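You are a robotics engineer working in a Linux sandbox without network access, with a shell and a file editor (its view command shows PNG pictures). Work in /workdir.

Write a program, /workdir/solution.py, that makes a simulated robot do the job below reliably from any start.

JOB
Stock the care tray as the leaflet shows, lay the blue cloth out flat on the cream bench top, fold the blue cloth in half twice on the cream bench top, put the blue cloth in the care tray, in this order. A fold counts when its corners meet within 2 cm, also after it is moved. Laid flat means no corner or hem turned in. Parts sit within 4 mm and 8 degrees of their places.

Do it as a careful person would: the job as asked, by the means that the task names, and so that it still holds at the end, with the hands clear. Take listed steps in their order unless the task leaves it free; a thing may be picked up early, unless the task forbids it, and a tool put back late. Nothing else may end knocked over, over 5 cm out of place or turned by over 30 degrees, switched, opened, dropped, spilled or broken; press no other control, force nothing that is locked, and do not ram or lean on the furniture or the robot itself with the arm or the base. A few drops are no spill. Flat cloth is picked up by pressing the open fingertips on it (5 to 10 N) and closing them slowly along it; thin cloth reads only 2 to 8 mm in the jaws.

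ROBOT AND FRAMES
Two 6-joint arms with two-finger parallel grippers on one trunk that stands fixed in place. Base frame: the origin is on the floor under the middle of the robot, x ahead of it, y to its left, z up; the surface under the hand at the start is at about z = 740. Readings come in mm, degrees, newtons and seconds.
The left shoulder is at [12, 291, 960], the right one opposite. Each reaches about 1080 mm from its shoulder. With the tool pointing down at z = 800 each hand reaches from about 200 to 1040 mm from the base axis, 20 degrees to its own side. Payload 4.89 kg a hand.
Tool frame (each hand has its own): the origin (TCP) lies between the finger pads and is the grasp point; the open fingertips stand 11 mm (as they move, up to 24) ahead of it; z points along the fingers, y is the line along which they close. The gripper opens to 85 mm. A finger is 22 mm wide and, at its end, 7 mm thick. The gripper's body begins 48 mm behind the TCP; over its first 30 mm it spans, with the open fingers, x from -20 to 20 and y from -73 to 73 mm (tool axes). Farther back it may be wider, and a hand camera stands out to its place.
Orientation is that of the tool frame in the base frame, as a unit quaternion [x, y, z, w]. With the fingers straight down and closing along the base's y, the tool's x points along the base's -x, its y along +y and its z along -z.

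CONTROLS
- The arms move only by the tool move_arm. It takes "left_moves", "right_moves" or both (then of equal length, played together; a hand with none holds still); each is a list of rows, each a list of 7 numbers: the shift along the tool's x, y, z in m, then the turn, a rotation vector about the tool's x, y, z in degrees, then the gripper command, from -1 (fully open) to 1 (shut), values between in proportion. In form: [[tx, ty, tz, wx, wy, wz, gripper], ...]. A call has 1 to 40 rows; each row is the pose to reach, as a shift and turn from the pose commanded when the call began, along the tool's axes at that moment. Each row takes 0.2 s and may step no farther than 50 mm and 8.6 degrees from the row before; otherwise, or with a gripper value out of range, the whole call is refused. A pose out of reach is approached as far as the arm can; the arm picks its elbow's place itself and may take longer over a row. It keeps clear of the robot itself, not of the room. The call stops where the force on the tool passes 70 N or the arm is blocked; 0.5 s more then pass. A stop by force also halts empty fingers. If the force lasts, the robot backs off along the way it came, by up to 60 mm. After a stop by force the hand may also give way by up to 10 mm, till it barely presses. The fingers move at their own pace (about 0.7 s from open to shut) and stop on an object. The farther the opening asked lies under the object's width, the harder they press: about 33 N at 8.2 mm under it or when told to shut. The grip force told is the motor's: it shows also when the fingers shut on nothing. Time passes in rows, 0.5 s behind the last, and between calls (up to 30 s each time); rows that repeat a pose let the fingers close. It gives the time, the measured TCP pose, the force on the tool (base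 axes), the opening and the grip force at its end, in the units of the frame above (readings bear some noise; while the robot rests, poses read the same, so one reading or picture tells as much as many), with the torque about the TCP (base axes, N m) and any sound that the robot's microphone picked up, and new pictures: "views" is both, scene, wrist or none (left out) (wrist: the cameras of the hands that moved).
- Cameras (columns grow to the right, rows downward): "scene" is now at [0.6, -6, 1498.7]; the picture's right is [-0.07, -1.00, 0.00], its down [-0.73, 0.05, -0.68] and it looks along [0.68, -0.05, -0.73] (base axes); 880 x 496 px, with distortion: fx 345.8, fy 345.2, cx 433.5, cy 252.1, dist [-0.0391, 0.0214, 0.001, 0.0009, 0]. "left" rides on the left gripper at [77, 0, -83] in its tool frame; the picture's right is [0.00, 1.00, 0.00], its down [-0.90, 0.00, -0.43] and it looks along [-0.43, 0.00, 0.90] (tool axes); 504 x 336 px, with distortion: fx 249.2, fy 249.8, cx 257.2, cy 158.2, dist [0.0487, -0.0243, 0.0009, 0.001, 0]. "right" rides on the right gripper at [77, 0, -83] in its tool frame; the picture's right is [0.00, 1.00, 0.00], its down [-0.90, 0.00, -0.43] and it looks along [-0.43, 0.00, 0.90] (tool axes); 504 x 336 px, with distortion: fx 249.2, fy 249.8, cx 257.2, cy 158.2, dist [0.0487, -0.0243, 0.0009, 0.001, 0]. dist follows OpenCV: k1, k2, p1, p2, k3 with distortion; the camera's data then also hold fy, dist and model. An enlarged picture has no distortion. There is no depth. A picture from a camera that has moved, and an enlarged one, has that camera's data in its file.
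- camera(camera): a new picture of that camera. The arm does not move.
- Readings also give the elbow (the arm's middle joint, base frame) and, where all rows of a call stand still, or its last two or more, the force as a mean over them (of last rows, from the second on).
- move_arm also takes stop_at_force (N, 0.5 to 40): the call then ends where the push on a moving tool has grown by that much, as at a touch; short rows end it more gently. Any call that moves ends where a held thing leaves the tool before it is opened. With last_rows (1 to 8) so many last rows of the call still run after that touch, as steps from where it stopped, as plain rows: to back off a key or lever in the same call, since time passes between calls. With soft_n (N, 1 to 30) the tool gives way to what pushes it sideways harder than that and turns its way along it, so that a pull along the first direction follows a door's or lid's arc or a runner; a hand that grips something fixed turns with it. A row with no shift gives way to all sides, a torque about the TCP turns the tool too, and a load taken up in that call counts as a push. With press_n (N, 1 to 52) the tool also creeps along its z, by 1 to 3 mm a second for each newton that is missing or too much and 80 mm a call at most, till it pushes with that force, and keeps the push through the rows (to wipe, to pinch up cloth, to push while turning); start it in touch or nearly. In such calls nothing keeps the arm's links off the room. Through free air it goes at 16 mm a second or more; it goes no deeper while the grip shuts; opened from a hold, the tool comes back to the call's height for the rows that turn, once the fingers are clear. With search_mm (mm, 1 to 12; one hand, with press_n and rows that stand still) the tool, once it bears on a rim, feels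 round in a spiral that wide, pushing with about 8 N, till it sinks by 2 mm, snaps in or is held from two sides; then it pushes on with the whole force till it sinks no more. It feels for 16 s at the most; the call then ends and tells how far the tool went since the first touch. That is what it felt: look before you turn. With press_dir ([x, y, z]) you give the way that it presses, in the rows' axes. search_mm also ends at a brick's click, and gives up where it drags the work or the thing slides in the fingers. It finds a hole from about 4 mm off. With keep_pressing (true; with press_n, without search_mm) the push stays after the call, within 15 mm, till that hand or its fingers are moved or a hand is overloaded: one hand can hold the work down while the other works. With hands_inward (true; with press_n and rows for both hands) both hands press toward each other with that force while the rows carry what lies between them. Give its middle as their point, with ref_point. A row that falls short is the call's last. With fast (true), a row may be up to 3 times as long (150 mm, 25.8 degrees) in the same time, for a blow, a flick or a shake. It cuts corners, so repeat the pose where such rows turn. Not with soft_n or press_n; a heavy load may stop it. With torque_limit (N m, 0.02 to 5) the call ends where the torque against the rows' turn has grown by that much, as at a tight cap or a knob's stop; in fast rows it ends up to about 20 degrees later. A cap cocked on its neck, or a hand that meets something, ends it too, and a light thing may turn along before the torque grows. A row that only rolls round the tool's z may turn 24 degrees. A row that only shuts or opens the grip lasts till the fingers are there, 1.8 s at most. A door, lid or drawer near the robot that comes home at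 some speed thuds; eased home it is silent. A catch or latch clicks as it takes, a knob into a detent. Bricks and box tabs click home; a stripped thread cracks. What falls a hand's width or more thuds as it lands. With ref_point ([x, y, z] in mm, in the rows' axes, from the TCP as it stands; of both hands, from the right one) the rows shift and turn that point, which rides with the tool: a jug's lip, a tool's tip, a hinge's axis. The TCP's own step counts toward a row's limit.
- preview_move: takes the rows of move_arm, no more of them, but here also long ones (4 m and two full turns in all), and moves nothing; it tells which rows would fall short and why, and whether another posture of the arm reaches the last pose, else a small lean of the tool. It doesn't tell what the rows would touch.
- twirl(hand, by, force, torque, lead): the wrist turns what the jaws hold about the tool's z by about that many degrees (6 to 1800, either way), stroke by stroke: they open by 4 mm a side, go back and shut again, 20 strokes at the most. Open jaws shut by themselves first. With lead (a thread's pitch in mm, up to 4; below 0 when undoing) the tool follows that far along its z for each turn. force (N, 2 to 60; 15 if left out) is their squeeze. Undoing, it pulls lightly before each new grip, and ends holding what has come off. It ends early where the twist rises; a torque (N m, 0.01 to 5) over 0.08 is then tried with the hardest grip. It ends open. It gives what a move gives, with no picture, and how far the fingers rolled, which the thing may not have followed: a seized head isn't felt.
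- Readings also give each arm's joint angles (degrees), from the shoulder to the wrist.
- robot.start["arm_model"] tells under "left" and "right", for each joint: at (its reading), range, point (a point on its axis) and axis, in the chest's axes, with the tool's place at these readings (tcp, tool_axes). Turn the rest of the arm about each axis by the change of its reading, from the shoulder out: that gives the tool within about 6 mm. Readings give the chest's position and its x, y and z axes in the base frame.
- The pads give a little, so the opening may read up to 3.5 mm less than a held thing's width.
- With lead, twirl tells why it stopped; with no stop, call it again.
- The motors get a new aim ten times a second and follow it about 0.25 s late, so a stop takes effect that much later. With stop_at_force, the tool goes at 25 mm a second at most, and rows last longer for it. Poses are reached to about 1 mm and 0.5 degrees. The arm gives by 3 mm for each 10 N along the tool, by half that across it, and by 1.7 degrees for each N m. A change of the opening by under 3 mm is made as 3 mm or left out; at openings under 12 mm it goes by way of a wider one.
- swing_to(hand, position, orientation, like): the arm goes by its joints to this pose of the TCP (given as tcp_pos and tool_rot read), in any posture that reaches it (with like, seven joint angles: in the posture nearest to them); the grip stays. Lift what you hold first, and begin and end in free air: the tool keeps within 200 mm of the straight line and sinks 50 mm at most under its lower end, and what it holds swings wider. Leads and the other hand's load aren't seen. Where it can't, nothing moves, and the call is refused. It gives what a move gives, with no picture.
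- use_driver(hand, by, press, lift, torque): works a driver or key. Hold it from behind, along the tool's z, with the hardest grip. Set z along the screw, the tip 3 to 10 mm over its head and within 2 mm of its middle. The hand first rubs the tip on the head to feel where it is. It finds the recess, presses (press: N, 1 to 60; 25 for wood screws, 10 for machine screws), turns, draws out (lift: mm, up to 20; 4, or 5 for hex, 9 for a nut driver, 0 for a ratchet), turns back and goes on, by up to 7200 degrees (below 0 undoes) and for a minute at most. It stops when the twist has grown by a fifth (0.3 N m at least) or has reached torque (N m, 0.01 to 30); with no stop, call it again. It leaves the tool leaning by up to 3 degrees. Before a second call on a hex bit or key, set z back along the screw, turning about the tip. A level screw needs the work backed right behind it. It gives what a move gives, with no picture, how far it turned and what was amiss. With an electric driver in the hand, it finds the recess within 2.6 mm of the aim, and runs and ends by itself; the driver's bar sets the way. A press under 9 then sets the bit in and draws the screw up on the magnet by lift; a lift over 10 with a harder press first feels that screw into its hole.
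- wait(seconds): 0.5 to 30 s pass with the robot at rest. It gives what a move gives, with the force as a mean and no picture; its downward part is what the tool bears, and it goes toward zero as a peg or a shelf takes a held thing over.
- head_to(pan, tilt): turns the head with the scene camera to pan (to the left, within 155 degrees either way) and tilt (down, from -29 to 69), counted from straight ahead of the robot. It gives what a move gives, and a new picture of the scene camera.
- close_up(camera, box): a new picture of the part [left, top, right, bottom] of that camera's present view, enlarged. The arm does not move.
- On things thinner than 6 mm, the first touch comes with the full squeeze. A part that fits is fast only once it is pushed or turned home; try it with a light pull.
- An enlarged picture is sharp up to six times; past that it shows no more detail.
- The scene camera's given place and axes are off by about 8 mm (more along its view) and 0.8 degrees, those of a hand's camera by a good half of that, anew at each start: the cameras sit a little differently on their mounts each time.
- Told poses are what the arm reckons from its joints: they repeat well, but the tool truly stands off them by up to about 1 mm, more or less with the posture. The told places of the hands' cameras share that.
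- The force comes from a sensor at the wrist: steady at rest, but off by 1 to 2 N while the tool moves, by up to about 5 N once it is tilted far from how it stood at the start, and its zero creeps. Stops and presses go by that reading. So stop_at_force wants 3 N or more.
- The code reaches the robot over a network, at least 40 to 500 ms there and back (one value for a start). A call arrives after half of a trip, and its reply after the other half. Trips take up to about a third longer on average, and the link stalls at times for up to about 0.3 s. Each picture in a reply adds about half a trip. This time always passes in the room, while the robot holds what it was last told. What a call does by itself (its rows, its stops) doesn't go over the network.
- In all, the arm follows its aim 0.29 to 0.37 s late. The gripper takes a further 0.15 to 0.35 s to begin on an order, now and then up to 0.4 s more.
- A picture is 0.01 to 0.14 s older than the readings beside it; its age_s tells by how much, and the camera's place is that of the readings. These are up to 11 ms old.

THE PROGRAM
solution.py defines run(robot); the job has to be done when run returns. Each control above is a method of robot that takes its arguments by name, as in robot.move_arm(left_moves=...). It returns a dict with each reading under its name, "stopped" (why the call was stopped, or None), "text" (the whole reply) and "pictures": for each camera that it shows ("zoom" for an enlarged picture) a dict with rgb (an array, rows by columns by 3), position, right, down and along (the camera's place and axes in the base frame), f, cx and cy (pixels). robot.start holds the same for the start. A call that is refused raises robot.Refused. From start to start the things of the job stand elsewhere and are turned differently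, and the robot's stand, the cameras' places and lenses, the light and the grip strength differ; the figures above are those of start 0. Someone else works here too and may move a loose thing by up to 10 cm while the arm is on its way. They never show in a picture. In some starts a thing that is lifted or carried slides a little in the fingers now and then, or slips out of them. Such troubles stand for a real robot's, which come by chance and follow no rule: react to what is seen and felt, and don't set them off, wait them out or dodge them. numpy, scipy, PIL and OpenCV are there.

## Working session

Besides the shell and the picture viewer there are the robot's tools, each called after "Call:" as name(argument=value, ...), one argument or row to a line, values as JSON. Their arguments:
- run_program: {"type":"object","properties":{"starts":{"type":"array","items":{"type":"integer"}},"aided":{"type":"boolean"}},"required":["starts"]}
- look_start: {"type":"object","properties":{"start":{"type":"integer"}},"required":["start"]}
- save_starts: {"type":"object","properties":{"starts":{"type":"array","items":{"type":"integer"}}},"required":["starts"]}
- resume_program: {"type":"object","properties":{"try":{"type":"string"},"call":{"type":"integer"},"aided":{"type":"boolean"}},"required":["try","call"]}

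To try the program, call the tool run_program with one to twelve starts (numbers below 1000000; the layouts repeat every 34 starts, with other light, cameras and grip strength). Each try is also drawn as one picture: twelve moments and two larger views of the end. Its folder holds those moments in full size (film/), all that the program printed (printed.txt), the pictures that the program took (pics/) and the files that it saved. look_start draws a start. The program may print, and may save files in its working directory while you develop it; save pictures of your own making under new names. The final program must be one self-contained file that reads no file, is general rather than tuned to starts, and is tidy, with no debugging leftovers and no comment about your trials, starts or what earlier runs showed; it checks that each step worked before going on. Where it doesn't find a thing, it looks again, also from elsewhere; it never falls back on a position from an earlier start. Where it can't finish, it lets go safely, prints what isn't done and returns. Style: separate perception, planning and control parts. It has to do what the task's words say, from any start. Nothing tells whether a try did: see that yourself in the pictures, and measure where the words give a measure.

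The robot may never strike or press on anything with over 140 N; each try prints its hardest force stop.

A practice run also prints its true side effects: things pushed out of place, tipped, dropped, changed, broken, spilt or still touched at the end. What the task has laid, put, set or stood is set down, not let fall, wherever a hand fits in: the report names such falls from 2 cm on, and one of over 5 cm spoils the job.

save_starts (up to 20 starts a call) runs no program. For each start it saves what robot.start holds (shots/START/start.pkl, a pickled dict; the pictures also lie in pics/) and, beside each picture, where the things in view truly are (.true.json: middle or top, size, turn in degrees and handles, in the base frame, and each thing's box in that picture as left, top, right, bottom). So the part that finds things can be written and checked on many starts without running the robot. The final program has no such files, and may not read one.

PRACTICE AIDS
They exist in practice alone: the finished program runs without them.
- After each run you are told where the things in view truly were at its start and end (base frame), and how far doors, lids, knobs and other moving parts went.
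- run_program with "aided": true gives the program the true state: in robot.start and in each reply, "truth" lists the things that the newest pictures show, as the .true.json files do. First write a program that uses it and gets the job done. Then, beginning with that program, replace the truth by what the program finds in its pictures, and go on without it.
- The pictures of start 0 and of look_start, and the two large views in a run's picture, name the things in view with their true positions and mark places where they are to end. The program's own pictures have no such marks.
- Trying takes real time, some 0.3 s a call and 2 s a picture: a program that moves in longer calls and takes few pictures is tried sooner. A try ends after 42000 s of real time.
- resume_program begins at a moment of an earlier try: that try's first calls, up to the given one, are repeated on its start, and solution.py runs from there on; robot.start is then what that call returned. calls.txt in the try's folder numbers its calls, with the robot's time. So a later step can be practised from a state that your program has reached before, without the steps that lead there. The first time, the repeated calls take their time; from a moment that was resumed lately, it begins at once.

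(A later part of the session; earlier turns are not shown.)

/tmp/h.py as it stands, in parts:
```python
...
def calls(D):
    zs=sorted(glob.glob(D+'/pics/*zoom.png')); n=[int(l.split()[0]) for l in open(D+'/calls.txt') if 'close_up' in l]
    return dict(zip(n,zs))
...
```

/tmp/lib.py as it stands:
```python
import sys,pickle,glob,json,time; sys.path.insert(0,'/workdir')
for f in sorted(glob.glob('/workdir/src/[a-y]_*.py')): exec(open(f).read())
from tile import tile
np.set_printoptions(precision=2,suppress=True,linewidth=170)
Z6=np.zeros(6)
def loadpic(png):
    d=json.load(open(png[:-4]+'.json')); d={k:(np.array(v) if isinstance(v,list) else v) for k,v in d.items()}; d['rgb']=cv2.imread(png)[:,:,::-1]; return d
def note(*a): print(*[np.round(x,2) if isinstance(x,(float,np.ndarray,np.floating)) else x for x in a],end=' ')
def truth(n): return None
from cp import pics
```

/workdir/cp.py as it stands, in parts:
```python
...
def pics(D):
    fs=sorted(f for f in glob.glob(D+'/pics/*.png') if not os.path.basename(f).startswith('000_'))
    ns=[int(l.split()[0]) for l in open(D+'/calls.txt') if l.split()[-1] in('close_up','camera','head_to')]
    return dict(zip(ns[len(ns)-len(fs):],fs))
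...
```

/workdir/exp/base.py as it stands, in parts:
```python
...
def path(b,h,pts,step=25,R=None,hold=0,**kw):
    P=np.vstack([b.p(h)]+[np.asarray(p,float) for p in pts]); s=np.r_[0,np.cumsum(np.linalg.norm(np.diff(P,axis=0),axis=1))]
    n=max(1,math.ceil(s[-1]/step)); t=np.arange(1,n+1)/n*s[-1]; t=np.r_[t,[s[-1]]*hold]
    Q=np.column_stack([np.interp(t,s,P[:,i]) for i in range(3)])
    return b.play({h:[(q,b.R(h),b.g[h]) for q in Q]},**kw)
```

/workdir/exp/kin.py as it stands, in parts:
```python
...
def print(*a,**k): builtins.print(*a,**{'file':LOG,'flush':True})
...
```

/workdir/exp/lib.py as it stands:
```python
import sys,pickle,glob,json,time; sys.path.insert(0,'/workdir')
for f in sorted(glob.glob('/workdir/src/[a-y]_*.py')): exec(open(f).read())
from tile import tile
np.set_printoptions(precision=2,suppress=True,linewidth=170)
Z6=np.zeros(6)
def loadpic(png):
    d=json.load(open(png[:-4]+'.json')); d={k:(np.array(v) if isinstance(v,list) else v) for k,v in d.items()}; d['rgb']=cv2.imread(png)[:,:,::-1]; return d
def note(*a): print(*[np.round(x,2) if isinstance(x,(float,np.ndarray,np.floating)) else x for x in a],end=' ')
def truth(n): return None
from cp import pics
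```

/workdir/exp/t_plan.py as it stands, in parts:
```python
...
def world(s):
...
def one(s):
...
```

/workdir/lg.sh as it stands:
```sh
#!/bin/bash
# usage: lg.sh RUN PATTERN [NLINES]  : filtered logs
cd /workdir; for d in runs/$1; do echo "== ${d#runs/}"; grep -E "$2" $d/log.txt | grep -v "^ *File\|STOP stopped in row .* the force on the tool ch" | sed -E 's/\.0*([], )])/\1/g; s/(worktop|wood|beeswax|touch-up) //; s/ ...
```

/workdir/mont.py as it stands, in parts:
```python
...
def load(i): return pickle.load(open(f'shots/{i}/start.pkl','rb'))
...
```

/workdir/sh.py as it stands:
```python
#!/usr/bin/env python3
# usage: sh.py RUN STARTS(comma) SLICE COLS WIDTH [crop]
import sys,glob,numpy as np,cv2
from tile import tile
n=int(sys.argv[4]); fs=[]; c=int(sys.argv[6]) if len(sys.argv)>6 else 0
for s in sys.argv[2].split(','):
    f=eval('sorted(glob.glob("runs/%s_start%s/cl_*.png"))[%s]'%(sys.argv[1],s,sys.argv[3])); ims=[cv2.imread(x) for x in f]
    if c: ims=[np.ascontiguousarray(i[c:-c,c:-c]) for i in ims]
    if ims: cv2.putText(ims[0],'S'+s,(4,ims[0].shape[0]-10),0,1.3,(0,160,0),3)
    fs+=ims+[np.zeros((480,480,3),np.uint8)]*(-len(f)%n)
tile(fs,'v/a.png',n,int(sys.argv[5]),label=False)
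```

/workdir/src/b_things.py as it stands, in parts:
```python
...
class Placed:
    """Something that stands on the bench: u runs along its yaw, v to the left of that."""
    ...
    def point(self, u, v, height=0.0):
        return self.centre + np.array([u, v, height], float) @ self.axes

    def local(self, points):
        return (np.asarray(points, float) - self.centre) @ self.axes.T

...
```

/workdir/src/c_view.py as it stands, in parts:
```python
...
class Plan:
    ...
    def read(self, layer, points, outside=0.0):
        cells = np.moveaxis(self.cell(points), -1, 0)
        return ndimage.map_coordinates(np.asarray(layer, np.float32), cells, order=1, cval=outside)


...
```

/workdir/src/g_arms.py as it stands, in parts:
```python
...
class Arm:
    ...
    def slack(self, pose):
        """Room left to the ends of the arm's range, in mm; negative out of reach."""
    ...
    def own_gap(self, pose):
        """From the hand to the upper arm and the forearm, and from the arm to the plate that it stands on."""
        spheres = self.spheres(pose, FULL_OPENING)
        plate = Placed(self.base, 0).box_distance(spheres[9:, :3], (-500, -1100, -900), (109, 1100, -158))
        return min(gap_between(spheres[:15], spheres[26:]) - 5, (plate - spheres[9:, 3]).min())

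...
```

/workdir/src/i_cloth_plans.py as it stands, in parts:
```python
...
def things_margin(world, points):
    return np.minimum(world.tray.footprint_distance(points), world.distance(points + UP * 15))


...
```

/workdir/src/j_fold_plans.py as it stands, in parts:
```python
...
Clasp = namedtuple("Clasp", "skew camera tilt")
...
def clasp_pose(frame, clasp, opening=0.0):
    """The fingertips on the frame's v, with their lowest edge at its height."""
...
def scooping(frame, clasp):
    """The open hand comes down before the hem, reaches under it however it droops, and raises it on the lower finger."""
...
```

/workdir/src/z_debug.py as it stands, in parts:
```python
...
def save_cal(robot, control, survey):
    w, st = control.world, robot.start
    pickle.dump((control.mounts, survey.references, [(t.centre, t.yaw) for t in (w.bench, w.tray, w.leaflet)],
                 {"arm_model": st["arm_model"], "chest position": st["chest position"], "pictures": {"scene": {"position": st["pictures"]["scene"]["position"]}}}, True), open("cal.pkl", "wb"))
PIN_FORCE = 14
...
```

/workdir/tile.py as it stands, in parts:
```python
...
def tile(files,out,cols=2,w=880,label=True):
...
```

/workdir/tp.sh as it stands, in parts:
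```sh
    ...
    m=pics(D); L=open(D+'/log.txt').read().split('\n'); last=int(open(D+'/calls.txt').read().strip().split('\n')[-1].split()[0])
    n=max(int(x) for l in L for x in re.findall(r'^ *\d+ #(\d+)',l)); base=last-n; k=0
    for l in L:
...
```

View /workdir/v/a.png

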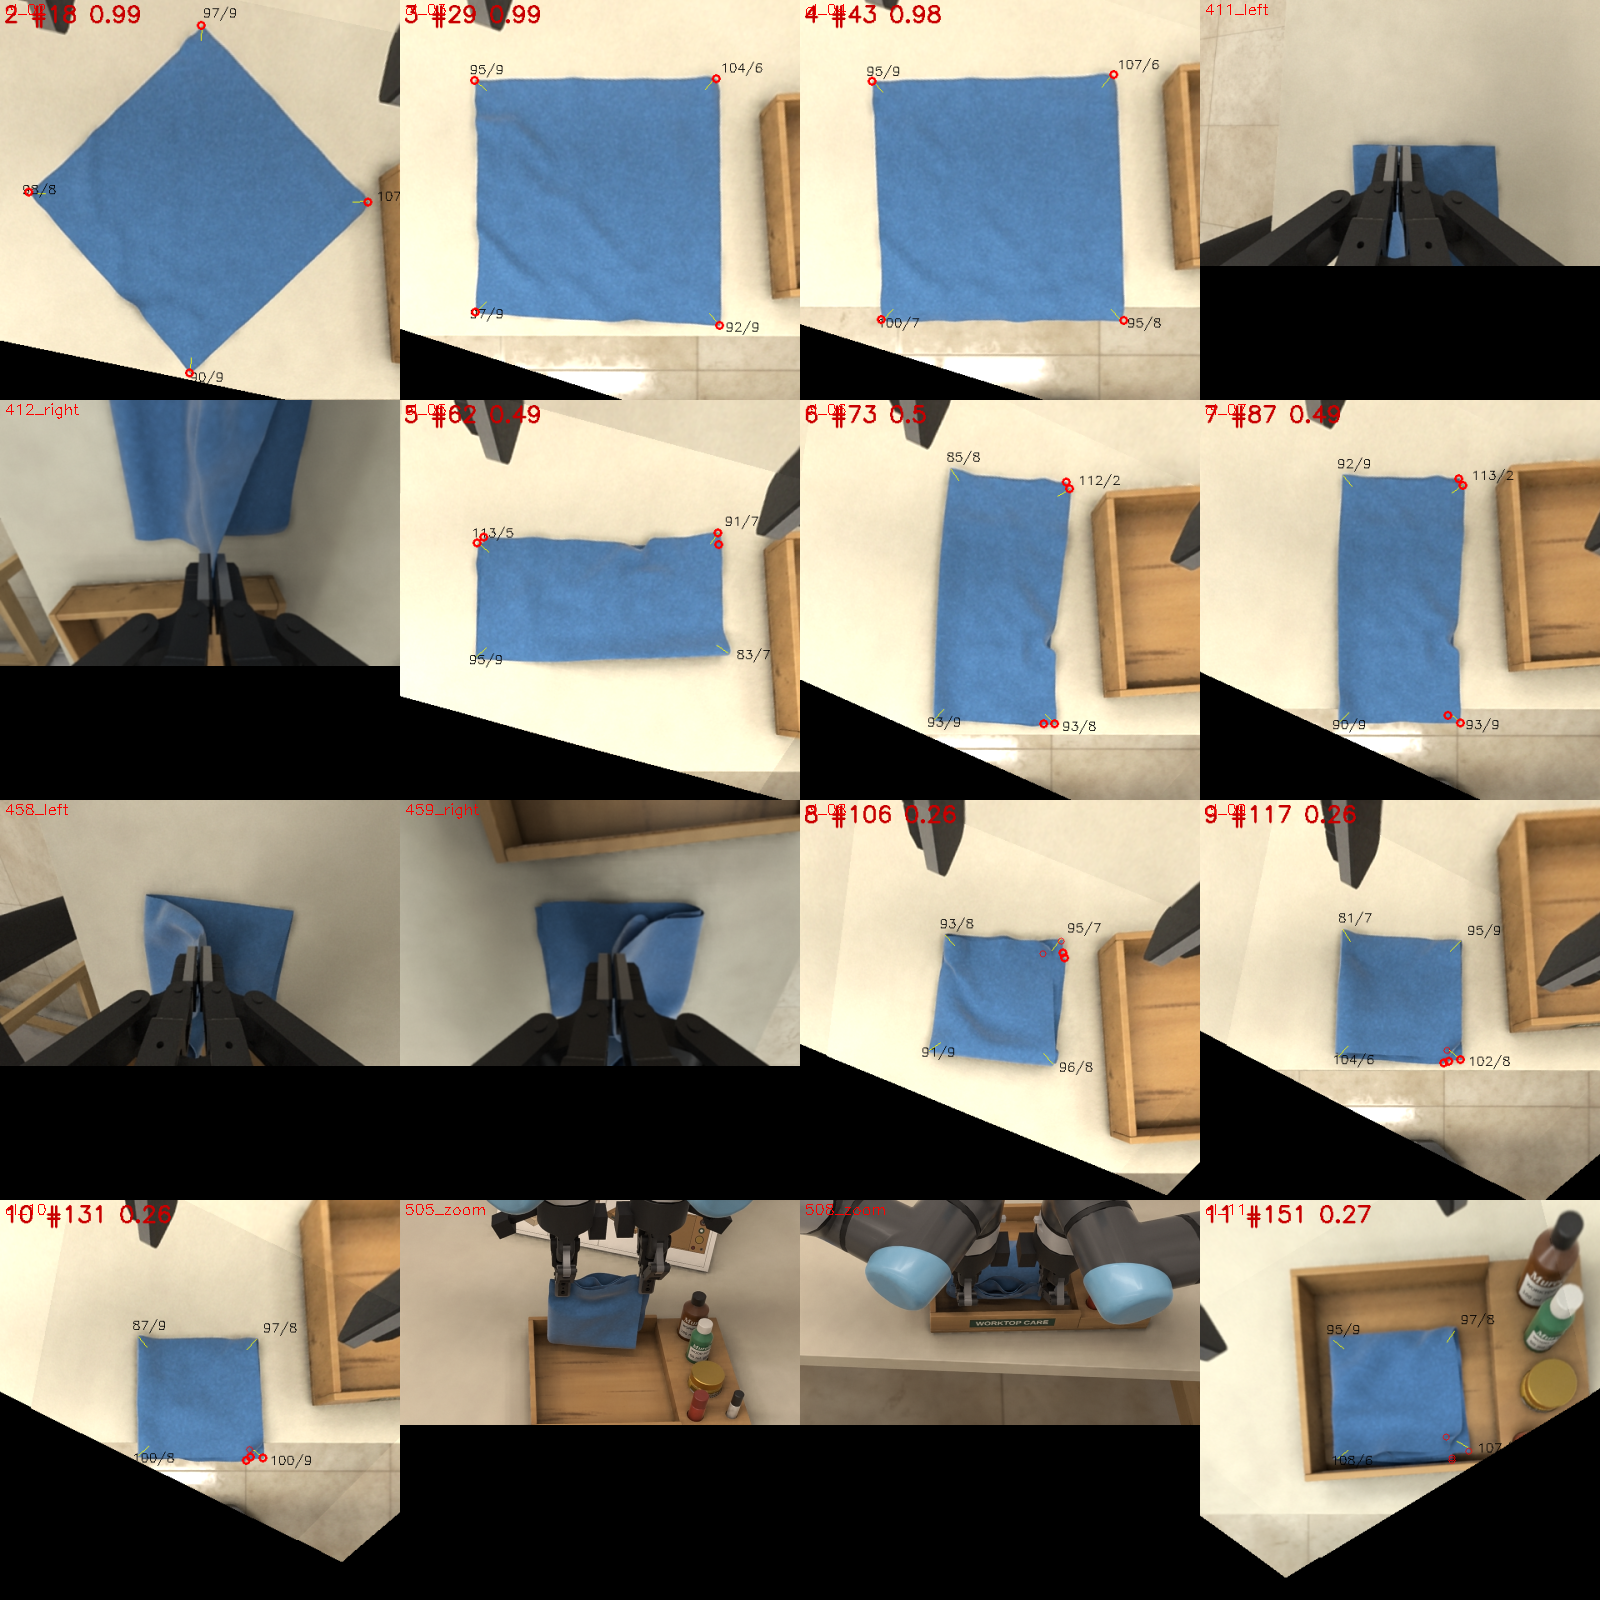

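```bash
cd /workdir; ls -l --time-style=full-iso runs/054_start10/log.txt runs/054_start10/solution.py; cat exp/t_plan.py; cat cp.py tile.py; python3 -c "import mujoco" ; grep -n "def overlook" -A28 src/p_stock.py
```

```text
-rw-r--r-- 1 agent agent   4805 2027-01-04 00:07:07.855129980 +0000 runs/054_start10/log.txt
-rw-r--r-- 1 agent agent 149415 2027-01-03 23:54:38.072975266 +0000 runs/054_start10/solution.py
exec(open('/workdir/exp/lib.py').read()); note=lambda *a: None
from multiprocessing import Pool
WS=pickle.load(open('exp/worlds.pkl','rb')); st=pickle.load(open('shots/0/start.pkl','rb')); arms={h:Arm(h,st) for h in HANDS}
SEED=int(sys.argv[1])
def world(s):
    w=World(); W=WS[s]; w.bench,w.tray,w.leaflet,site=Bench(*W[0]),Tray(*W[1]),Leaflet(*W[2]),Placed(*W[3]); w.stocked=list(LEAFLET_ORDER)
    if SEED:
        rng=np.random.default_rng(SEED*100+s)
        while True:
            t=Tray(w.tray.centre+heading(rng.uniform(0,360))*rng.uniform(50,100),w.tray.yaw+rng.uniform(-10,10))
            C=np.array([t.point(u,v,20) for u in(-155,155) for v in(-112,112)])
            if w.bench.inset(C).min()>5 and w.leaflet.distance(C).min()>5: break
        w.tray=t; site=plan_site(arms,w)
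    return w,site
def one(s):
    w,site=world(s); b=w.bench; txt='%2d'%s
    if not site: return txt+' NOSITE'
    C=np.array([site.point(u*145,v*145) for u,v in((-1,1),(-1,-1),(1,-1),(1,1))]); way=1 if site.centre[1]>w.tray.centre[1] else -1
    for wd,ln,pl in((290,290,plan_fold),(145,290,plan_fold),(145,145,plan_stowing)):
        t=time.time(); L=plan_lanes(arms,w,C.mean(0),wd,ln,pl); t1=time.time()-t
        if not L: return txt+' | NOLANE'
        t=time.time(); sh=plan_shift(arms,w,C,L[0]); t2=time.time()-t
        C=lane_corners(b,L[0],wd,ln); p=pl(arms,w,C)
        d=' '.join('%.0f/%.0f'%(math.degrees(math.asin(q[0].R[:,2]@b.axes[1])),math.degrees(math.acos(abs(q[0].R[2,1])))) for q in p.going.values())
        txt+=' | n%d m%.0f sh%s c%.0f %s t%.0f+%.0f'%(len(L),things_margin(w,np.linspace(C,np.roll(C,1,0),8)).min(),'%.0f'%sh[0] if sh else 'NONE',p.cost,d,t1,t2)
        C[:2]+=b.axes[0]*145; C=np.roll(C,-way,0)
    return txt
if __name__=='__main__':
    print('\n'.join(Pool(2).map(one,[int(a) for a in sys.argv[2:]] or range(34),1)))
#!/usr/bin/env python3
# usage: cp.py RUNDIR COLS WIDTH call call ...  -> v/a.png with the pictures of these calls
import sys,glob,os
sys.path.insert(0,'/workdir'); from tile import tile
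def pics(D):
    fs=sorted(f for f in glob.glob(D+'/pics/*.png') if not os.path.basename(f).startswith('000_'))
    ns=[int(l.split()[0]) for l in open(D+'/calls.txt') if l.split()[-1] in('close_up','camera','head_to')]
    return dict(zip(ns[len(ns)-len(fs):],fs))
if __name__=='__main__':
    out=[]
    for a in sys.argv[4:]:
        D='/workdir/runs/'+sys.argv[1]
        if ':' in a: s,a=a.split(':'); D=D.split('_start')[0]+'_start'+s
        m=pics(D); out.append(m[max(k for k in m if k<=int(a))])
    tile(out,'/workdir/v/a.png',int(sys.argv[2]),int(sys.argv[3]))
#!/usr/bin/env python3
import sys, cv2, numpy as np, os
def tile(files,out,cols=2,w=880,label=True):
    ims=[]
    for f in files:
        im=cv2.imread(f) if isinstance(f,str) else f
        im=cv2.resize(im,(w,int(im.shape[0]*w/im.shape[1])),interpolation=cv2.INTER_AREA if w<im.shape[1] else cv2.INTER_CUBIC)
        if label and isinstance(f,str): cv2.putText(im,os.path.basename(f)[:-4],(4,14),0,0.5,(0,0,255),1)
        ims.append(im)
    h=max(i.shape[0] for i in ims)
    ims=[np.vstack([i,np.zeros((h-i.shape[0],w,3),np.uint8)]) for i in ims]
    while len(ims)%cols: ims.append(np.zeros((h,w,3),np.uint8))
    cv2.imwrite(out,np.vstack([np.hstack(ims[r:r+cols]) for r in range(0,len(ims),cols)]))
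if __name__=='__main__':
    tile(sys.argv[4:],sys.argv[1],int(sys.argv[2]),int(sys.argv[3]))
99:    def overlook(self, target, distance=380, sights=(-25, -5)):
100-        """Brings a hand's camera over the target. Returns that hand, or None."""
101-        control = self.control
102-        for hand in sorted(HANDS, key=lambda hand: apart(control.arms[hand].base, target)):
103-            arm = control.arms[hand]
104-            for sight in sights:
105-                pose = arm.viewpoint(target, distance, bearing(target - arm.base), (sight, 0))
106-                if pose:
107-                    control.rest([OTHER[hand]])
108-                    if not control.travel(hand, pose, FULL_OPENING):
109-                        return hand
110-        return None
111-
112-    def search(self, kind, last_seen):
113-        """Looks for an item, upright or lying: first where it was last, then all over the bench."""
114-        control, world = self.control, self.world
115-        across = world.bench.local(world.tray.centre)[1]
116-        targets = [world.bench.point(u, across + v) for v in (-270, 0, -500, 230) for u in (350, 140)]
117-        for target in ([] if last_seen is None else [at(last_seen, BENCH_Z)]) + targets:
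118-            hand = world.bench.inset(target) > -100 and self.overlook(target)
119-            if not hand:
120-                continue
121-            whole, found = control.look(hand), []
122-            places = world.resting_places(Plan.around(target, 210, BENCH_Z, 3.5), kind, True)
123-            for axes in ((UP,), [heading(yaw) for yaw in range(0, 360, 15)]):
124-                score, guess = spot_item(whole, self.reference(whole), kind, places, axes)
125-                note("search", kind.name, score, guess and (guess.foot, guess.axis))
126-                if score > 0.25:
127-                    found.append(self.measure(hand, guess, 12, whole)[1:])
```

```bash
cd /workdir && cat > exp/t_tilt.py <<'P'
exec(open('/workdir/exp/t_plan.py').read().split("def one(s)")[0])
for s in range(34):
    w,site=world(s); b=w.bench; way=1 if site.centre[1]>w.tray.centre[1] else -1
    tv=b.local(w.tray.centre)[1]
    for a in tv+way*np.arange(0,700,12):
        if things_margin(w,np.linspace(b.point(0,a),b.point(290,a),10)).min()>35: break
    txt='%2d x%.0f y%.0f'%(s,*b.point(0,a)[:2])
    for hand,off in ((("right",0),("left",145),("left",290)) if way>0 else (("left",0),("right",145),("right",290))):
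        f=Placed(b.point(-2,a+way*off,-2),b.yaw); arm=arms[hand]; out=[]
        for skew in (-20,-10,0,10,20):
            best=None
            for tilt in range(-20,61,5):
                for cam in (1,-1):
                    c=Clasp(skew,cam,tilt); co=scooping(f,c); sh=clasp_pose(f,c)
                    if all(arm.slack(p)>3 for p in co+[sh]) and min(arm.own_gap(co[2]),arm.own_gap(sh))>0: best=tilt
                if best is not None: break
            out.append('%3s'%best if best is not None else '  -')
        txt+=' | %s '%hand[0]+''.join(out)
    print(txt)
P
python3 exp/t_tilt.py 0
```

```text
 0 x475 y-42 | r  35 40 40 40 40 | l  40 40 40 40 40 | l   -  - 55 45 40
 1 x479 y-26 | r  35 40 40 40 35 | l  40 40 40 40 40 | l   -  - 60 45 40
 2 x482 y98 | r  30 35 35 35 15 | l   -  - 50 45 40 | l   -  -  -  -  -
 3 x490 y225 | r  25 30 30 25 10 | l   -  -  -  - 55 | l  55  -  -  -  -
 4 x491 y137 | r  25 30 35 25 10 | l   -  - 60 40 40 | l   -  -  -  - 60
 5 x484 y97 | r  30 35 35 35 10 | l   - 60 45 40 40 | l   -  -  -  - 60
 6 x518 y32 | r  20  5  5 -5-20 | l -20-20  0 10 15 | l  60 60-20-20 15
 7 x541 y-41 | r  10 10  0-20-20 | l -20-20  5 10 10 | l -20-20-20  5 15
 8 x529 y-15 | r  15 10  5-10-20 | l -20-20  0 10 15 | l -20-20-20  0 15
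 9 x538 y77 | r  20  5  0-15-20 | l -20-20-20 10 15 | l  55 55-20-20  0
10 x467 y88 | r  30 35 40 40 40 | l   -  - 55 45 45 | l   -  -  -  -  -
11 x484 y112 | r  30 35 35 35 10 | l   -  - 55 40 40 | l   -  -  -  -  -
12 x533 y8 | r  15  5  0-10-20 | l -20-20  0 10 15 | l -20-20-20-10 15
13 x557 y17 | r  15  5  0-20-20 | l -20-20-10  5 10 | l -20-20-20-20 10
14 x472 y-61 | r  35 40 40 40 40 | l  45 45 40 40 35 | l   -  - 50 45 45
15 x439 y-10 | l  45 45 40 40 35 | r  40 45 45 45  - | r  60  -  -  -  -
16 x530 y81 | r  20  5  0-15-20 | l -20-20-15 10 15 | l  60 60 55-20  0
17 x520 y136 | r  20 10  0-15-20 | l -20-20-20  5 15 | l  60 60 60 60-20
18 x478 y137 | r  30 35 35 35 25 | l   -  -  - 50 45 | l   -  -  -  -  -
19 x490 y107 | r  30 35 35 30 10 | l   - 60 45 40 40 | l   -  -  -  - 60
20 x474 y108 | r  30 35 40 40 30 | l   -  - 60 45 45 | l   -  -  -  -  -
21 x576 y-3 | r  10  5 -5-20-20 | l -20-20-10  5 10 | l -20-20-20-15 10
22 x486 y149 | r  30 35 35 30 10 | l   -  -  - 50 40 | l   -  -  -  -  -
23 x525 y50 | r  20  5  0 -5-20 | l -20-20-10 10 15 | l  55 55-20-20 10
24 x483 y59 | r  30 35 35 35 20 | l  60 45 40 40 40 | l   -  -  -  - 50
25 x539 y95 | r  20  5  0-20-20 | l -20-20-20  5 15 | l  50 55-20-20-10
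26 x459 y63 | r  30 40 40 40 40 | l   -  - 45 45 45 | l   -  -  -  -  -
27 x538 y176 | r  25 10 -5-20-20 | l -20-20-20-20 10 | l  45 50 55 50-20
28 x523 y78 | r  20  5  0-10-20 | l -20-20-20 10 15 | l  60 60 55-20 -5
29 x472 y148 | r  30 35 40 40 30 | l   -  -  - 60 45 | l   -  -  -  -  -
30 x492 y-45 | r  35 35 35 35  5 | l   5 35 40 40 35 | l -20 60 40 40 40
31 x545 y15 | r  15  5  0-15-20 | l -20-20 -5 10 15 | l -20-20-20-15 10
32 x478 y67 | r  30 35 40 40 30 | l   - 55 45 45 40 | l   -  -  -  - 60
33 x458 y30 | r  35 40 40 45 45 | l   - 50 45 45 40 | l   -  -  -  - 60
```

```bash
cd /workdir && ./sh.py 046 3,7,9 : 7 260 && W=150 ./lg.sh '046_start[379]' 'SPREAD|TRAIL|SMOOTH|FACT|RECOVER|LOST' 22 | cut -d' ' -f2-
```

```text
046_start3
#195 TRAIL [681.8,545.7,742] 45.4 0.85 (left)
#206 SPREAD (([534.9,212.5] 23 0.95) ([703.9,418] 113.4 0.37)) 266 True
#220 FACT 0.84 0.82 sides [286,260,284,220] skew -54.2 blunt [6,-5,-1,0]
#220 SPREAD (([902.5,419.5] 103.3 0.43) ([698.7,617.8] 89.8 0.97)) 284.4 False
#220 SPREAD (([574.8,384.2] 101 0.68) ([698.7,617.8] 89.8 0.97)) 264.5 True
#237 FACT 0.82 0.80 sides [240,291,256,236] skew 53.1 blunt [-1,3,-2,-3]
#237 SPREAD (([834.3,369.5] 104 0.74) ([661.3,602.7] 72.9 0.97)) 290.4 False
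#237 SPREAD (([648.3,216.5] 90.7 0.84) ([834.3,369.5] 104 0.74)) 240.9 True
#251 FACT 0.81 0.80 sides [270,225,263,262] skew -57.2 blunt [25,-3,8,-3]
#251 SPREAD (([868.8,437.2] 118.5 0.74) ([678.8,607.8] 77.3 0.87)) 255.4 False
#251 SPREAD (([551,356.5] 92.9 0.74) ([678.8,607.8] 77.3 0.87)) 282 True
#262 FACT 0.78 0.77 sides [252,235,263,275] skew -54 blunt [-1,-3,4,-2]
#262 SPREAD (([872.3,445.5] 104.1 0.74) ([672.6,609.3] 13 0.85)) 258.2 False
#262 SPREAD (([598.4,339.3] 145.4 0.04) ([672.6,609.3] 13 0.85)) 280 True
#280 TRAIL [607.5,221.2,742] 88.7 0.92 (left)
#291 TRAIL [646.8,532.3,742] 46.1 0.90 (left)
#302 SPREAD (([534.4,213.8] 26.9 0.95) ([636.1,518.3] 180 0.02)) 321.1 True
#323 SPREAD (([764.7,459.4] 123.8 0.17) ([497.2,378.5] 45.2 0.95)) 279.4 True
046_start7
#101 LOST 21.3
#220 TRAIL [843.4,-50,742] 65.2 0.85 (left)
#231 SPREAD (([602.5,-26.3] 52.7 0.95) ([618.2,250.6] 103.7 0.61)) 277.4 True
#247 SPREAD (([837.8,39.3] 105 0.78) ([792.2,324.8] 92.6 0.97)) 289.1 True
#261 FACT 0.96 0.94 sides [278,281,276,271] skew 31.6 blunt [-2,4,3,17]
#261 SPREAD (([581.5,-2.8] 81.6 0.79) ([854.1,-56.4] 99.8 0.86)) 277.9 True
#276 FACT 0.95 0.93 sides [270,286,271,275] skew -36.6 blunt [-0,0,13,1]
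#276 SPREAD (([576.5,24.2] 77.7 0.86) ([830,-68.6] 91.2 0.88)) 269.9 True
#291 FACT 0.96 0.93 sides [286,277,254,278] skew 49.3 blunt [1,13,-1,6]
#291 SPREAD (([920.3,242.8] 87.9 0.90) ([671.3,296] 129.3 0.86)) 254.7 True
#297 LOST (2.40 2.80)
#300 RECOVER left True
#307 SPREAD (([578.7,-37] 109.1 0.47) ([566.1,210.6] 104.5 0.59)) 247.9 True
#325 SPREAD (([619.8,46.4] 88.3 0.76) ([655.5,309.5] 131.5 0.59)) 265.4 True
#343 SPREAD (([565.1,-15.3] 49 0.76) ([818.8,67.2] 135.1 0.10)) 266.8 True
#357 SPREAD (([928,197.3] 117.6 0.62) ([693.7,305.5] 102.2 0.74)) 258.1 False
#357 SPREAD (([636.6,91.7] 112.6 0.39) ([850.9,-40.6] 39.5 0.76)) 251.8 True
046_start9
#468 SPREAD (([773.2,49.7] 94.2 0.94) ([967.4,265.7] 81.1 0.92)) 290.5 True
#479 FACT 0.95 0.93 sides [286,273,265,283] skew 22.7 blunt [5,-1,-2,7]
#479 SMOOTH -223.2
#493 FACT 0.99 0.97 sides [286,286,280,286] skew 21.7 blunt [4,-1,-1,4]
#493 SMOOTH -36.8
#504 FACT 1 0.98 sides [289,293,284,282] skew 24.7 blunt [4,1,-1,5]
#504 SMOOTH -220.4
#518 FACT 1 0.98 sides [288,290,285,286] skew 23.1 blunt [4,1,-1,8]
#518 SMOOTH -126.0
#529 FACT 1 0.98 sides [290,292,286,281] skew 23 blunt [4,1,-3,6]
#529 SPREAD (([962.2,287.8] 78.6 0.87) ([716,440.9] 111.6 0.41)) 289.8 False
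#529 SPREAD (([550.3,219.2] 96.9 0.83) ([716,440.9] 111.6 0.41)) 276.8 True
#548 FACT 1 0.97 sides [292,282,277,286] skew -18.5 blunt [-0,-0,-1,2]
#548 SMOOTH -229.0
#565 FACT 1.01 0.99 sides [293,285,282,290] skew -21.5 blunt [-1,-2,1,2]
#565 SMOOTH -135.5
#579 FACT 1.01 0.99 sides [292,295,289,277] skew 21.7 blunt [3,1,-0,-1]
#579 SMOOTH -44.3
#593 FACT 1.01 0.99 sides [292,292,290,279] skew 21.5 blunt [2,2,-1,-1]
#593 SMOOTH -133.9
#607 FACT 1.02 0.99 sides [291,293,290,280] skew 21.6 blunt [2,2,-1,-0]
#607 SPREAD (([558.3,243.5] 93.8 0.89) ([778.4,52.6] 95 0.92)) 291.3 True
```

View /workdir/v/a.png

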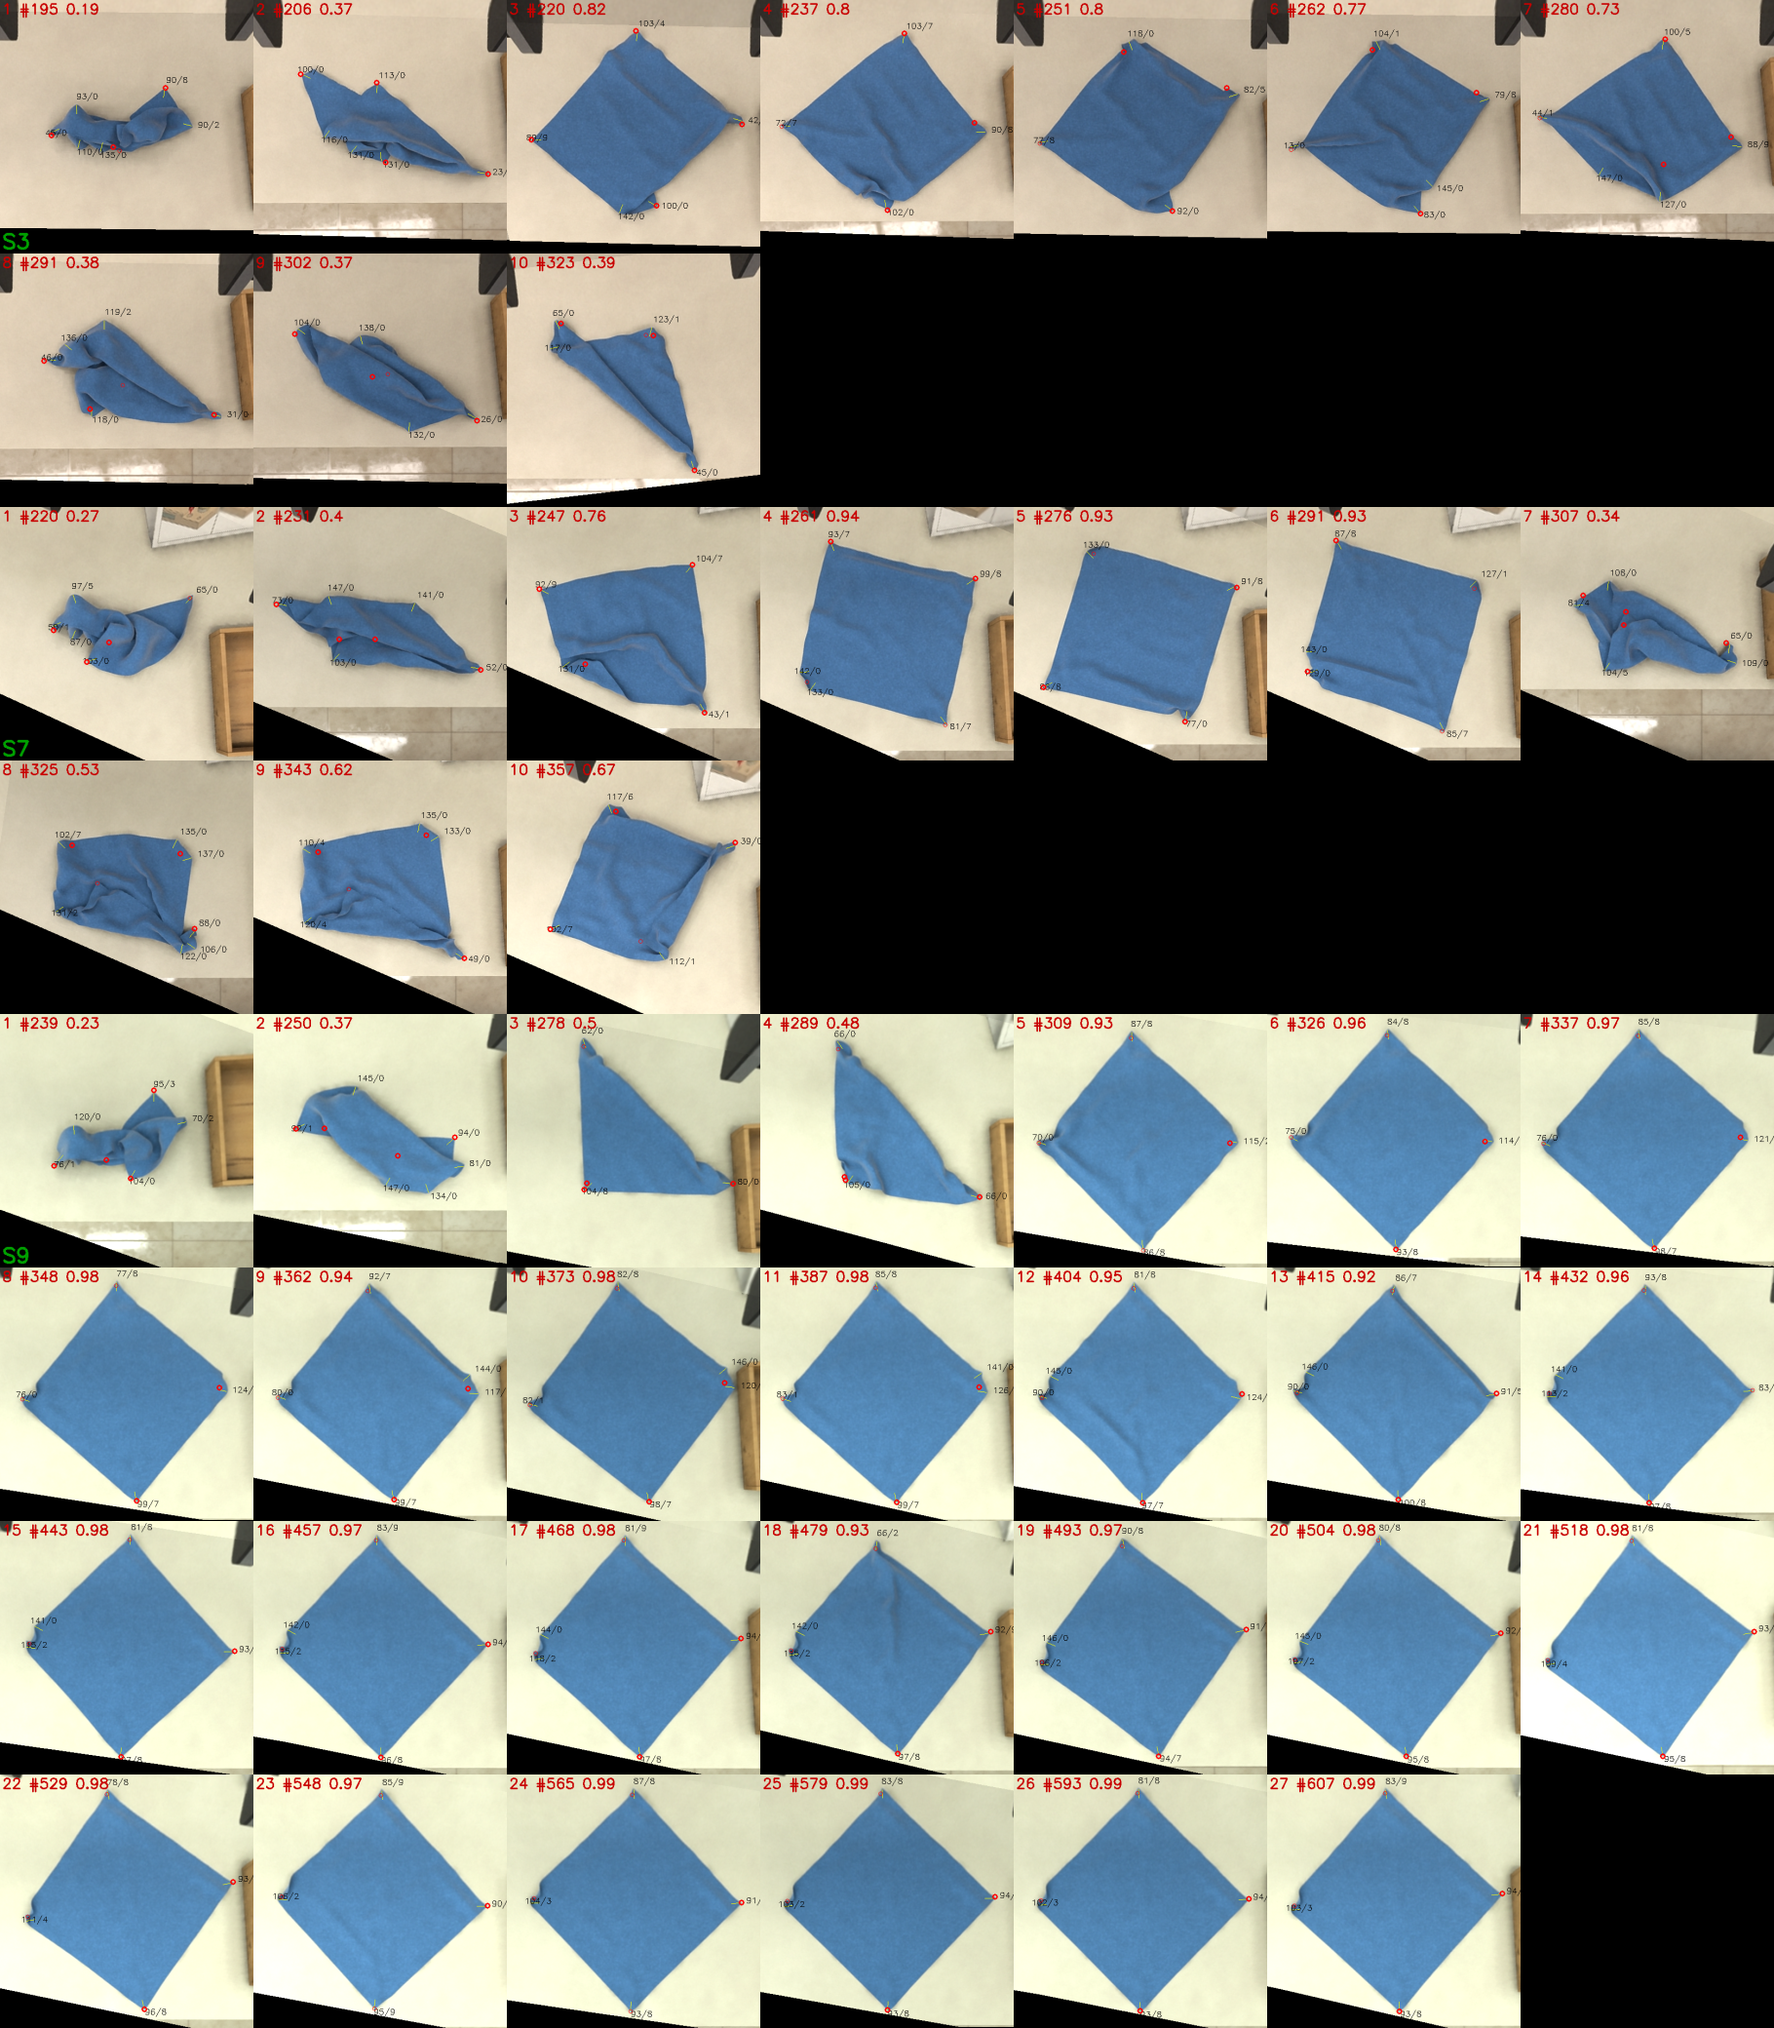

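```bash
cd /workdir && cat > zc.py <<'P'
#!/usr/bin/env python3
# usage: zc.py COLS RUN:CALL:CORNER ... : crops round a true corner in the picture of that call
import sys,json,re,numpy as np,cv2
sys.path.insert(0,'/workdir'); from tile import tile; from cp import pics
out=[]
for a in sys.argv[2:]:
    r,c,k=a.split(':'); m=pics('runs/'+r); f=m[max(x for x in m if x<=int(c))]; J=json.load(open(f[:-4]+'.json')); im=cv2.imread(f)
    L=[l for l in open('runs/%s/log.txt'%r) if ' TRUE ' in l]; last=int(open('runs/%s/calls.txt'%r).read().strip().split('\n')[-1].split()[0])
    n=max(int(x) for l in open('runs/%s/log.txt'%r) for x in re.findall(r'^ *\d+ #(\d+)',l))
    l=min(L,key=lambda l:abs(int(l.split()[1][1:])+last-n-int(c))); C=np.array(eval(l.split()[-1]))
    for i in k:
        d=C[int(i)]-J['position']; z=d@J['along']; u=J['cx']+J['f']*(d@J['right'])/z; v=J['cy']+J['f']*(d@J['down'])/z; h=60*J['f']/z
        M=np.array([[150/h,0,150-u*150/h],[0,150/h,150-v*150/h]]); o=cv2.warpAffine(im,M,(300,300),flags=cv2.INTER_CUBIC)
        o=(o*1.4).clip(0,255).astype(np.uint8); cv2.circle(o,(150,150),3,(0,0,255),1); cv2.putText(o,'%s %s c%s z%.0f'%(r.split('start')[1],c,i,C[int(i),2]-740),(3,14),0,0.5,(0,0,255),1); out.append(o)
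tile(out,'v/a.png',int(sys.argv[1]),300)
P
chmod +x zc.py; for s in 9:309 9:607 7:247 7:261 7:276 3:220; do grep "#${s#*:} TRUE" runs/046_start${s%:*}/log.txt; done; grep -h pinched runs/046_start{3,7,9}/log.txt | cut -c1-130 | awk '{print $2,$4,$6,$8,$9,$10}' | tr '\n' ';'
```

```text
  431 #309 TRUE 0.93 [[957.,316.,760.],[758.,129.,741.],[555.,293.,747.],[758.,491.,755.]]
 1022 #607 TRUE 0.99 [[970.,271.,756.],[780.,49.,741.],[557.,244.,746.],[757.,443.,754.]]
  336 #247 TRUE 0.76 [[794.,328.,741.],[840.,38.,741.],[560.,15.,745.],[652.,241.,741.]]
  377 #261 TRUE 0.94 [[927.,215.,742.],[857.,-59.,741.],[580.,-2.,748.],[661.,260.,759.]]
  418 #276 TRUE 0.93 [[828.,-72.,742.],[574.,26.,745.],[639.,294.,741.],[892.,199.,758.]]
  260 #220 TRUE 0.82 [[728.,221.,742.],[574.,383.,746.],[699.,620.,743.],[905.,422.,741.]]
#199 ((1.50 ((left 24.9 0.00)) ;#211 ((3.90 (2.10 ((left 2.10 24.7;#225 ((2.10 (3.30 ((left 2.10 25.0;#242 ((3.30 (3.30 ((left 2.70 4.20;#256 ((2.40 (0.00 ((left 2.40 3.70;#267 ((2.10 (3.60 ((left 2.10 24.7;#284 ((3.30 ((left 4.20 0.00)) ;#295 ((2.70 ((left 25.2 0.00)) ;#307 ((4.80 (2.10 ((left 4.50 5.20;#328 ((2.10 (2.40 ((left 2.10 9.10;#224 ((2.10 ((left 23.7 0.00)) ;#236 ((3.80 (2.80 ((left 1.80 24.0;#252 ((3.80 (2.10 ((left 2.10 23.2;#266 ((2.40 (5.60 ((left 2.40 23.0;#281 ((1.80 (2.10 ((left 1.80 24.1;#296 ((2.80 (6.60 ((left 2.40 9.30;#312 ((3.50 (3.10 ((left 3.10 5.30;#330 ((2.80 (3.10 ((left 2.40 10.2;#348 ((8.00 (2.40 ((left 2.40 5.50;#362 ((5.20 (2.40 ((left 4.50 3.60;#243 ((9.40 ((left 34.0 0.00)) ;#255 ((2.40 (2.10 ((left 2.40 16.6;#283 ((0.00 (2.10 ((left 0.00 29.9;#294 ((4.90 (1.80 ((left 1.80 37.4;#353 ((1.80 (2.10 ((left 1.80 36.5;#392 ((1.80 (2.10 ((left 1.80 36.1;#409 ((5.90 (0.70 ((left 5.90 21.1;#473 ((2.10 (0.00 ((left 2.10 37.2;#534 ((1.80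 (2.10 ((left 1.80 11.2;#612 ((2.10 (1.80 ((left 2.10 36.7;
```

```bash
cd /workdir && ./zc.py 5 046_start9:309:013 046_start9:607:03 046_start7:261:3 046_start7:276:13 046_start3:220:01
```

```text
(no output)
```

View /workdir/v/a.png

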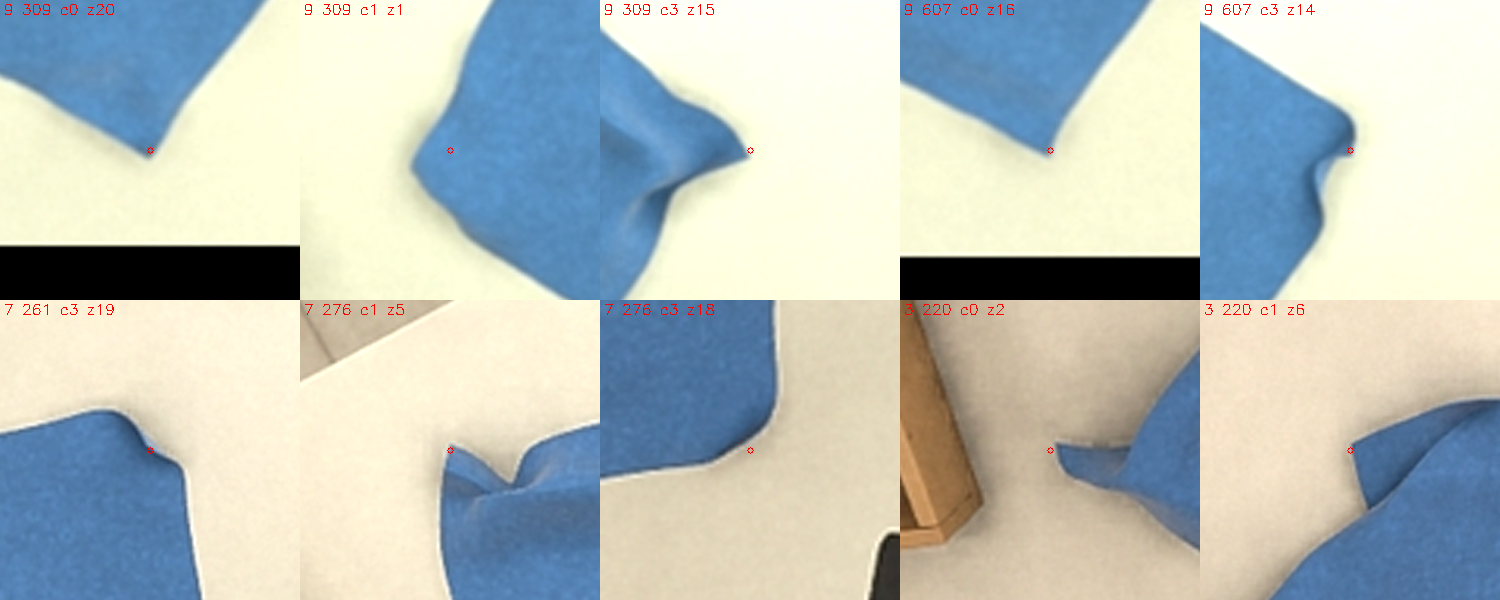

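```bash
cd /workdir && python3 - <<'P'
import re,numpy as np
for s in range(12):
    out=[]
    for l in open('runs/046_start%d/log.txt'%s):
        t=l.split()
        if len(t)<3: continue
        if t[2]=='TRUE':
            C=np.array(eval(t[-1])); out.append('%s:%s'%(t[3][2:] or '100',','.join('%d'%(z-740) for z in C[:,2])) if float(t[3])>0.7 else t[3][2:])
        if t[2] in('SMOOTH','TRAIL','FLAT'): out.append({'SMOOTH':'m','TRAIL':'T','FLAT':'FLAT'}[t[2]])
        if t[2]=='SPREAD' and t[-1]=='True': out.append('S')
        if t[2]=='FLAT': break
    print(s,' '.join(out[:36]))
P
```

```text
0 20 T 31 S 67 S 81:13,6,4,1 S 93:1,3,11,1 m 97:1,2,6,1 m 97:1,2,6,1 m 97:1,2,6,1 m 98:1,2,7,1 S 95:1,2,2,7 m 99:1,2,1,2 m 00:1,2,2,2 m 00:1,2,2,2 FLAT
1 26 T 32 T 32 S 59 S 58 S 71:1,7,8,1 S 93:6,1,1,1 m 98:5,1,1,1 m 98:5,1,1,1 m 97:5,1,1,1 m 98:6,1,1,1 FLAT
2 19 T 39 S 40 S 83:3,1,5,1 S 86:1,2,10,1 m 92:1,1,8,1 m 92:1,1,7,1 m 92:1,1,7,1 m 92:1,1,8,1 S 88:1,1,7,1 m 91:1,1,6,1 m 91:1,1,6,1 m 92:1,1,6,1 m 92:1,1,6,1 S 96:1,2,5,1 m 00:1,2,5,1 FLAT
3 19 T 37 S 82:2,6,3,1 S 80:1,1,10,1 S 80:1,1,11,1 S 77:1,1,20,1 S 73:1,1,17,1 T 38 T 37 S 39 S
4 28 T 43 S 61 S 94:11,1,1,3 m 96:8,1,1,5 m 97:8,1,2,5 m 98:8,1,2,5 m 98:8,1,1,5 S 96:8,1,1,8 m 98:9,1,1,8 m 99:8,1,1,8 m 99:6,1,1,8 m 99:6,1,1,8 FLAT
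5 20 T 35 S 55 S 58 S 92:6,1,12,19 m 95:6,1,4,12 m 96:4,1,7,11 m 98:4,1,4,11 m 98:4,1,4,11 S 93:4,1,5,14 m 99:3,1,5,14 FLAT
6 24 T 32 S 62 S 94:9,1,15,1 m 96:9,1,9,1 m 97:6,4,9,1 m 98:4,1,9,1 m 98:5,1,9,1 FLAT
7 27 T 40 S 76:1,1,5,1 S 94:2,1,8,19 S 93:2,5,1,18 S 93:9,1,1,19 S 34 S 53 S 62 S 67 S
8 26 T 26 T 49 S 96:11,1,1,1 m 98:6,1,1,1 m 99:6,1,1,1 FLAT
9 23 T 37 S 50 S 48 S 93:20,1,7,15 m 96:20,1,4,11 m 97:20,1,4,13 m 98:14,1,4,13 S 94:22,1,4,13 m 98:19,1,4,13 m 98:20,1,4,8 S 95:18,1,5,26 S 92:20,1,5,26 m 96:20,7,4,17 m 98:15,1,5,17 m 97:16,1,4,17 m 98:16,1,4,17 S 93:22,1,3,18 m
10 25 T 33 S 54 S 93:3,1,13,1 m 96:3,1,6,1 m 98:1,1,6,1 m 98:2,1,6,1 m 98:1,1,6,1 FLAT
11 24 T 32 S 54 S 89:6,2,1,16 m 94:1,1,1,16 m 95:2,1,1,11 m 97:10,1,1,12 m 98:5,1,1,12 FLAT
```

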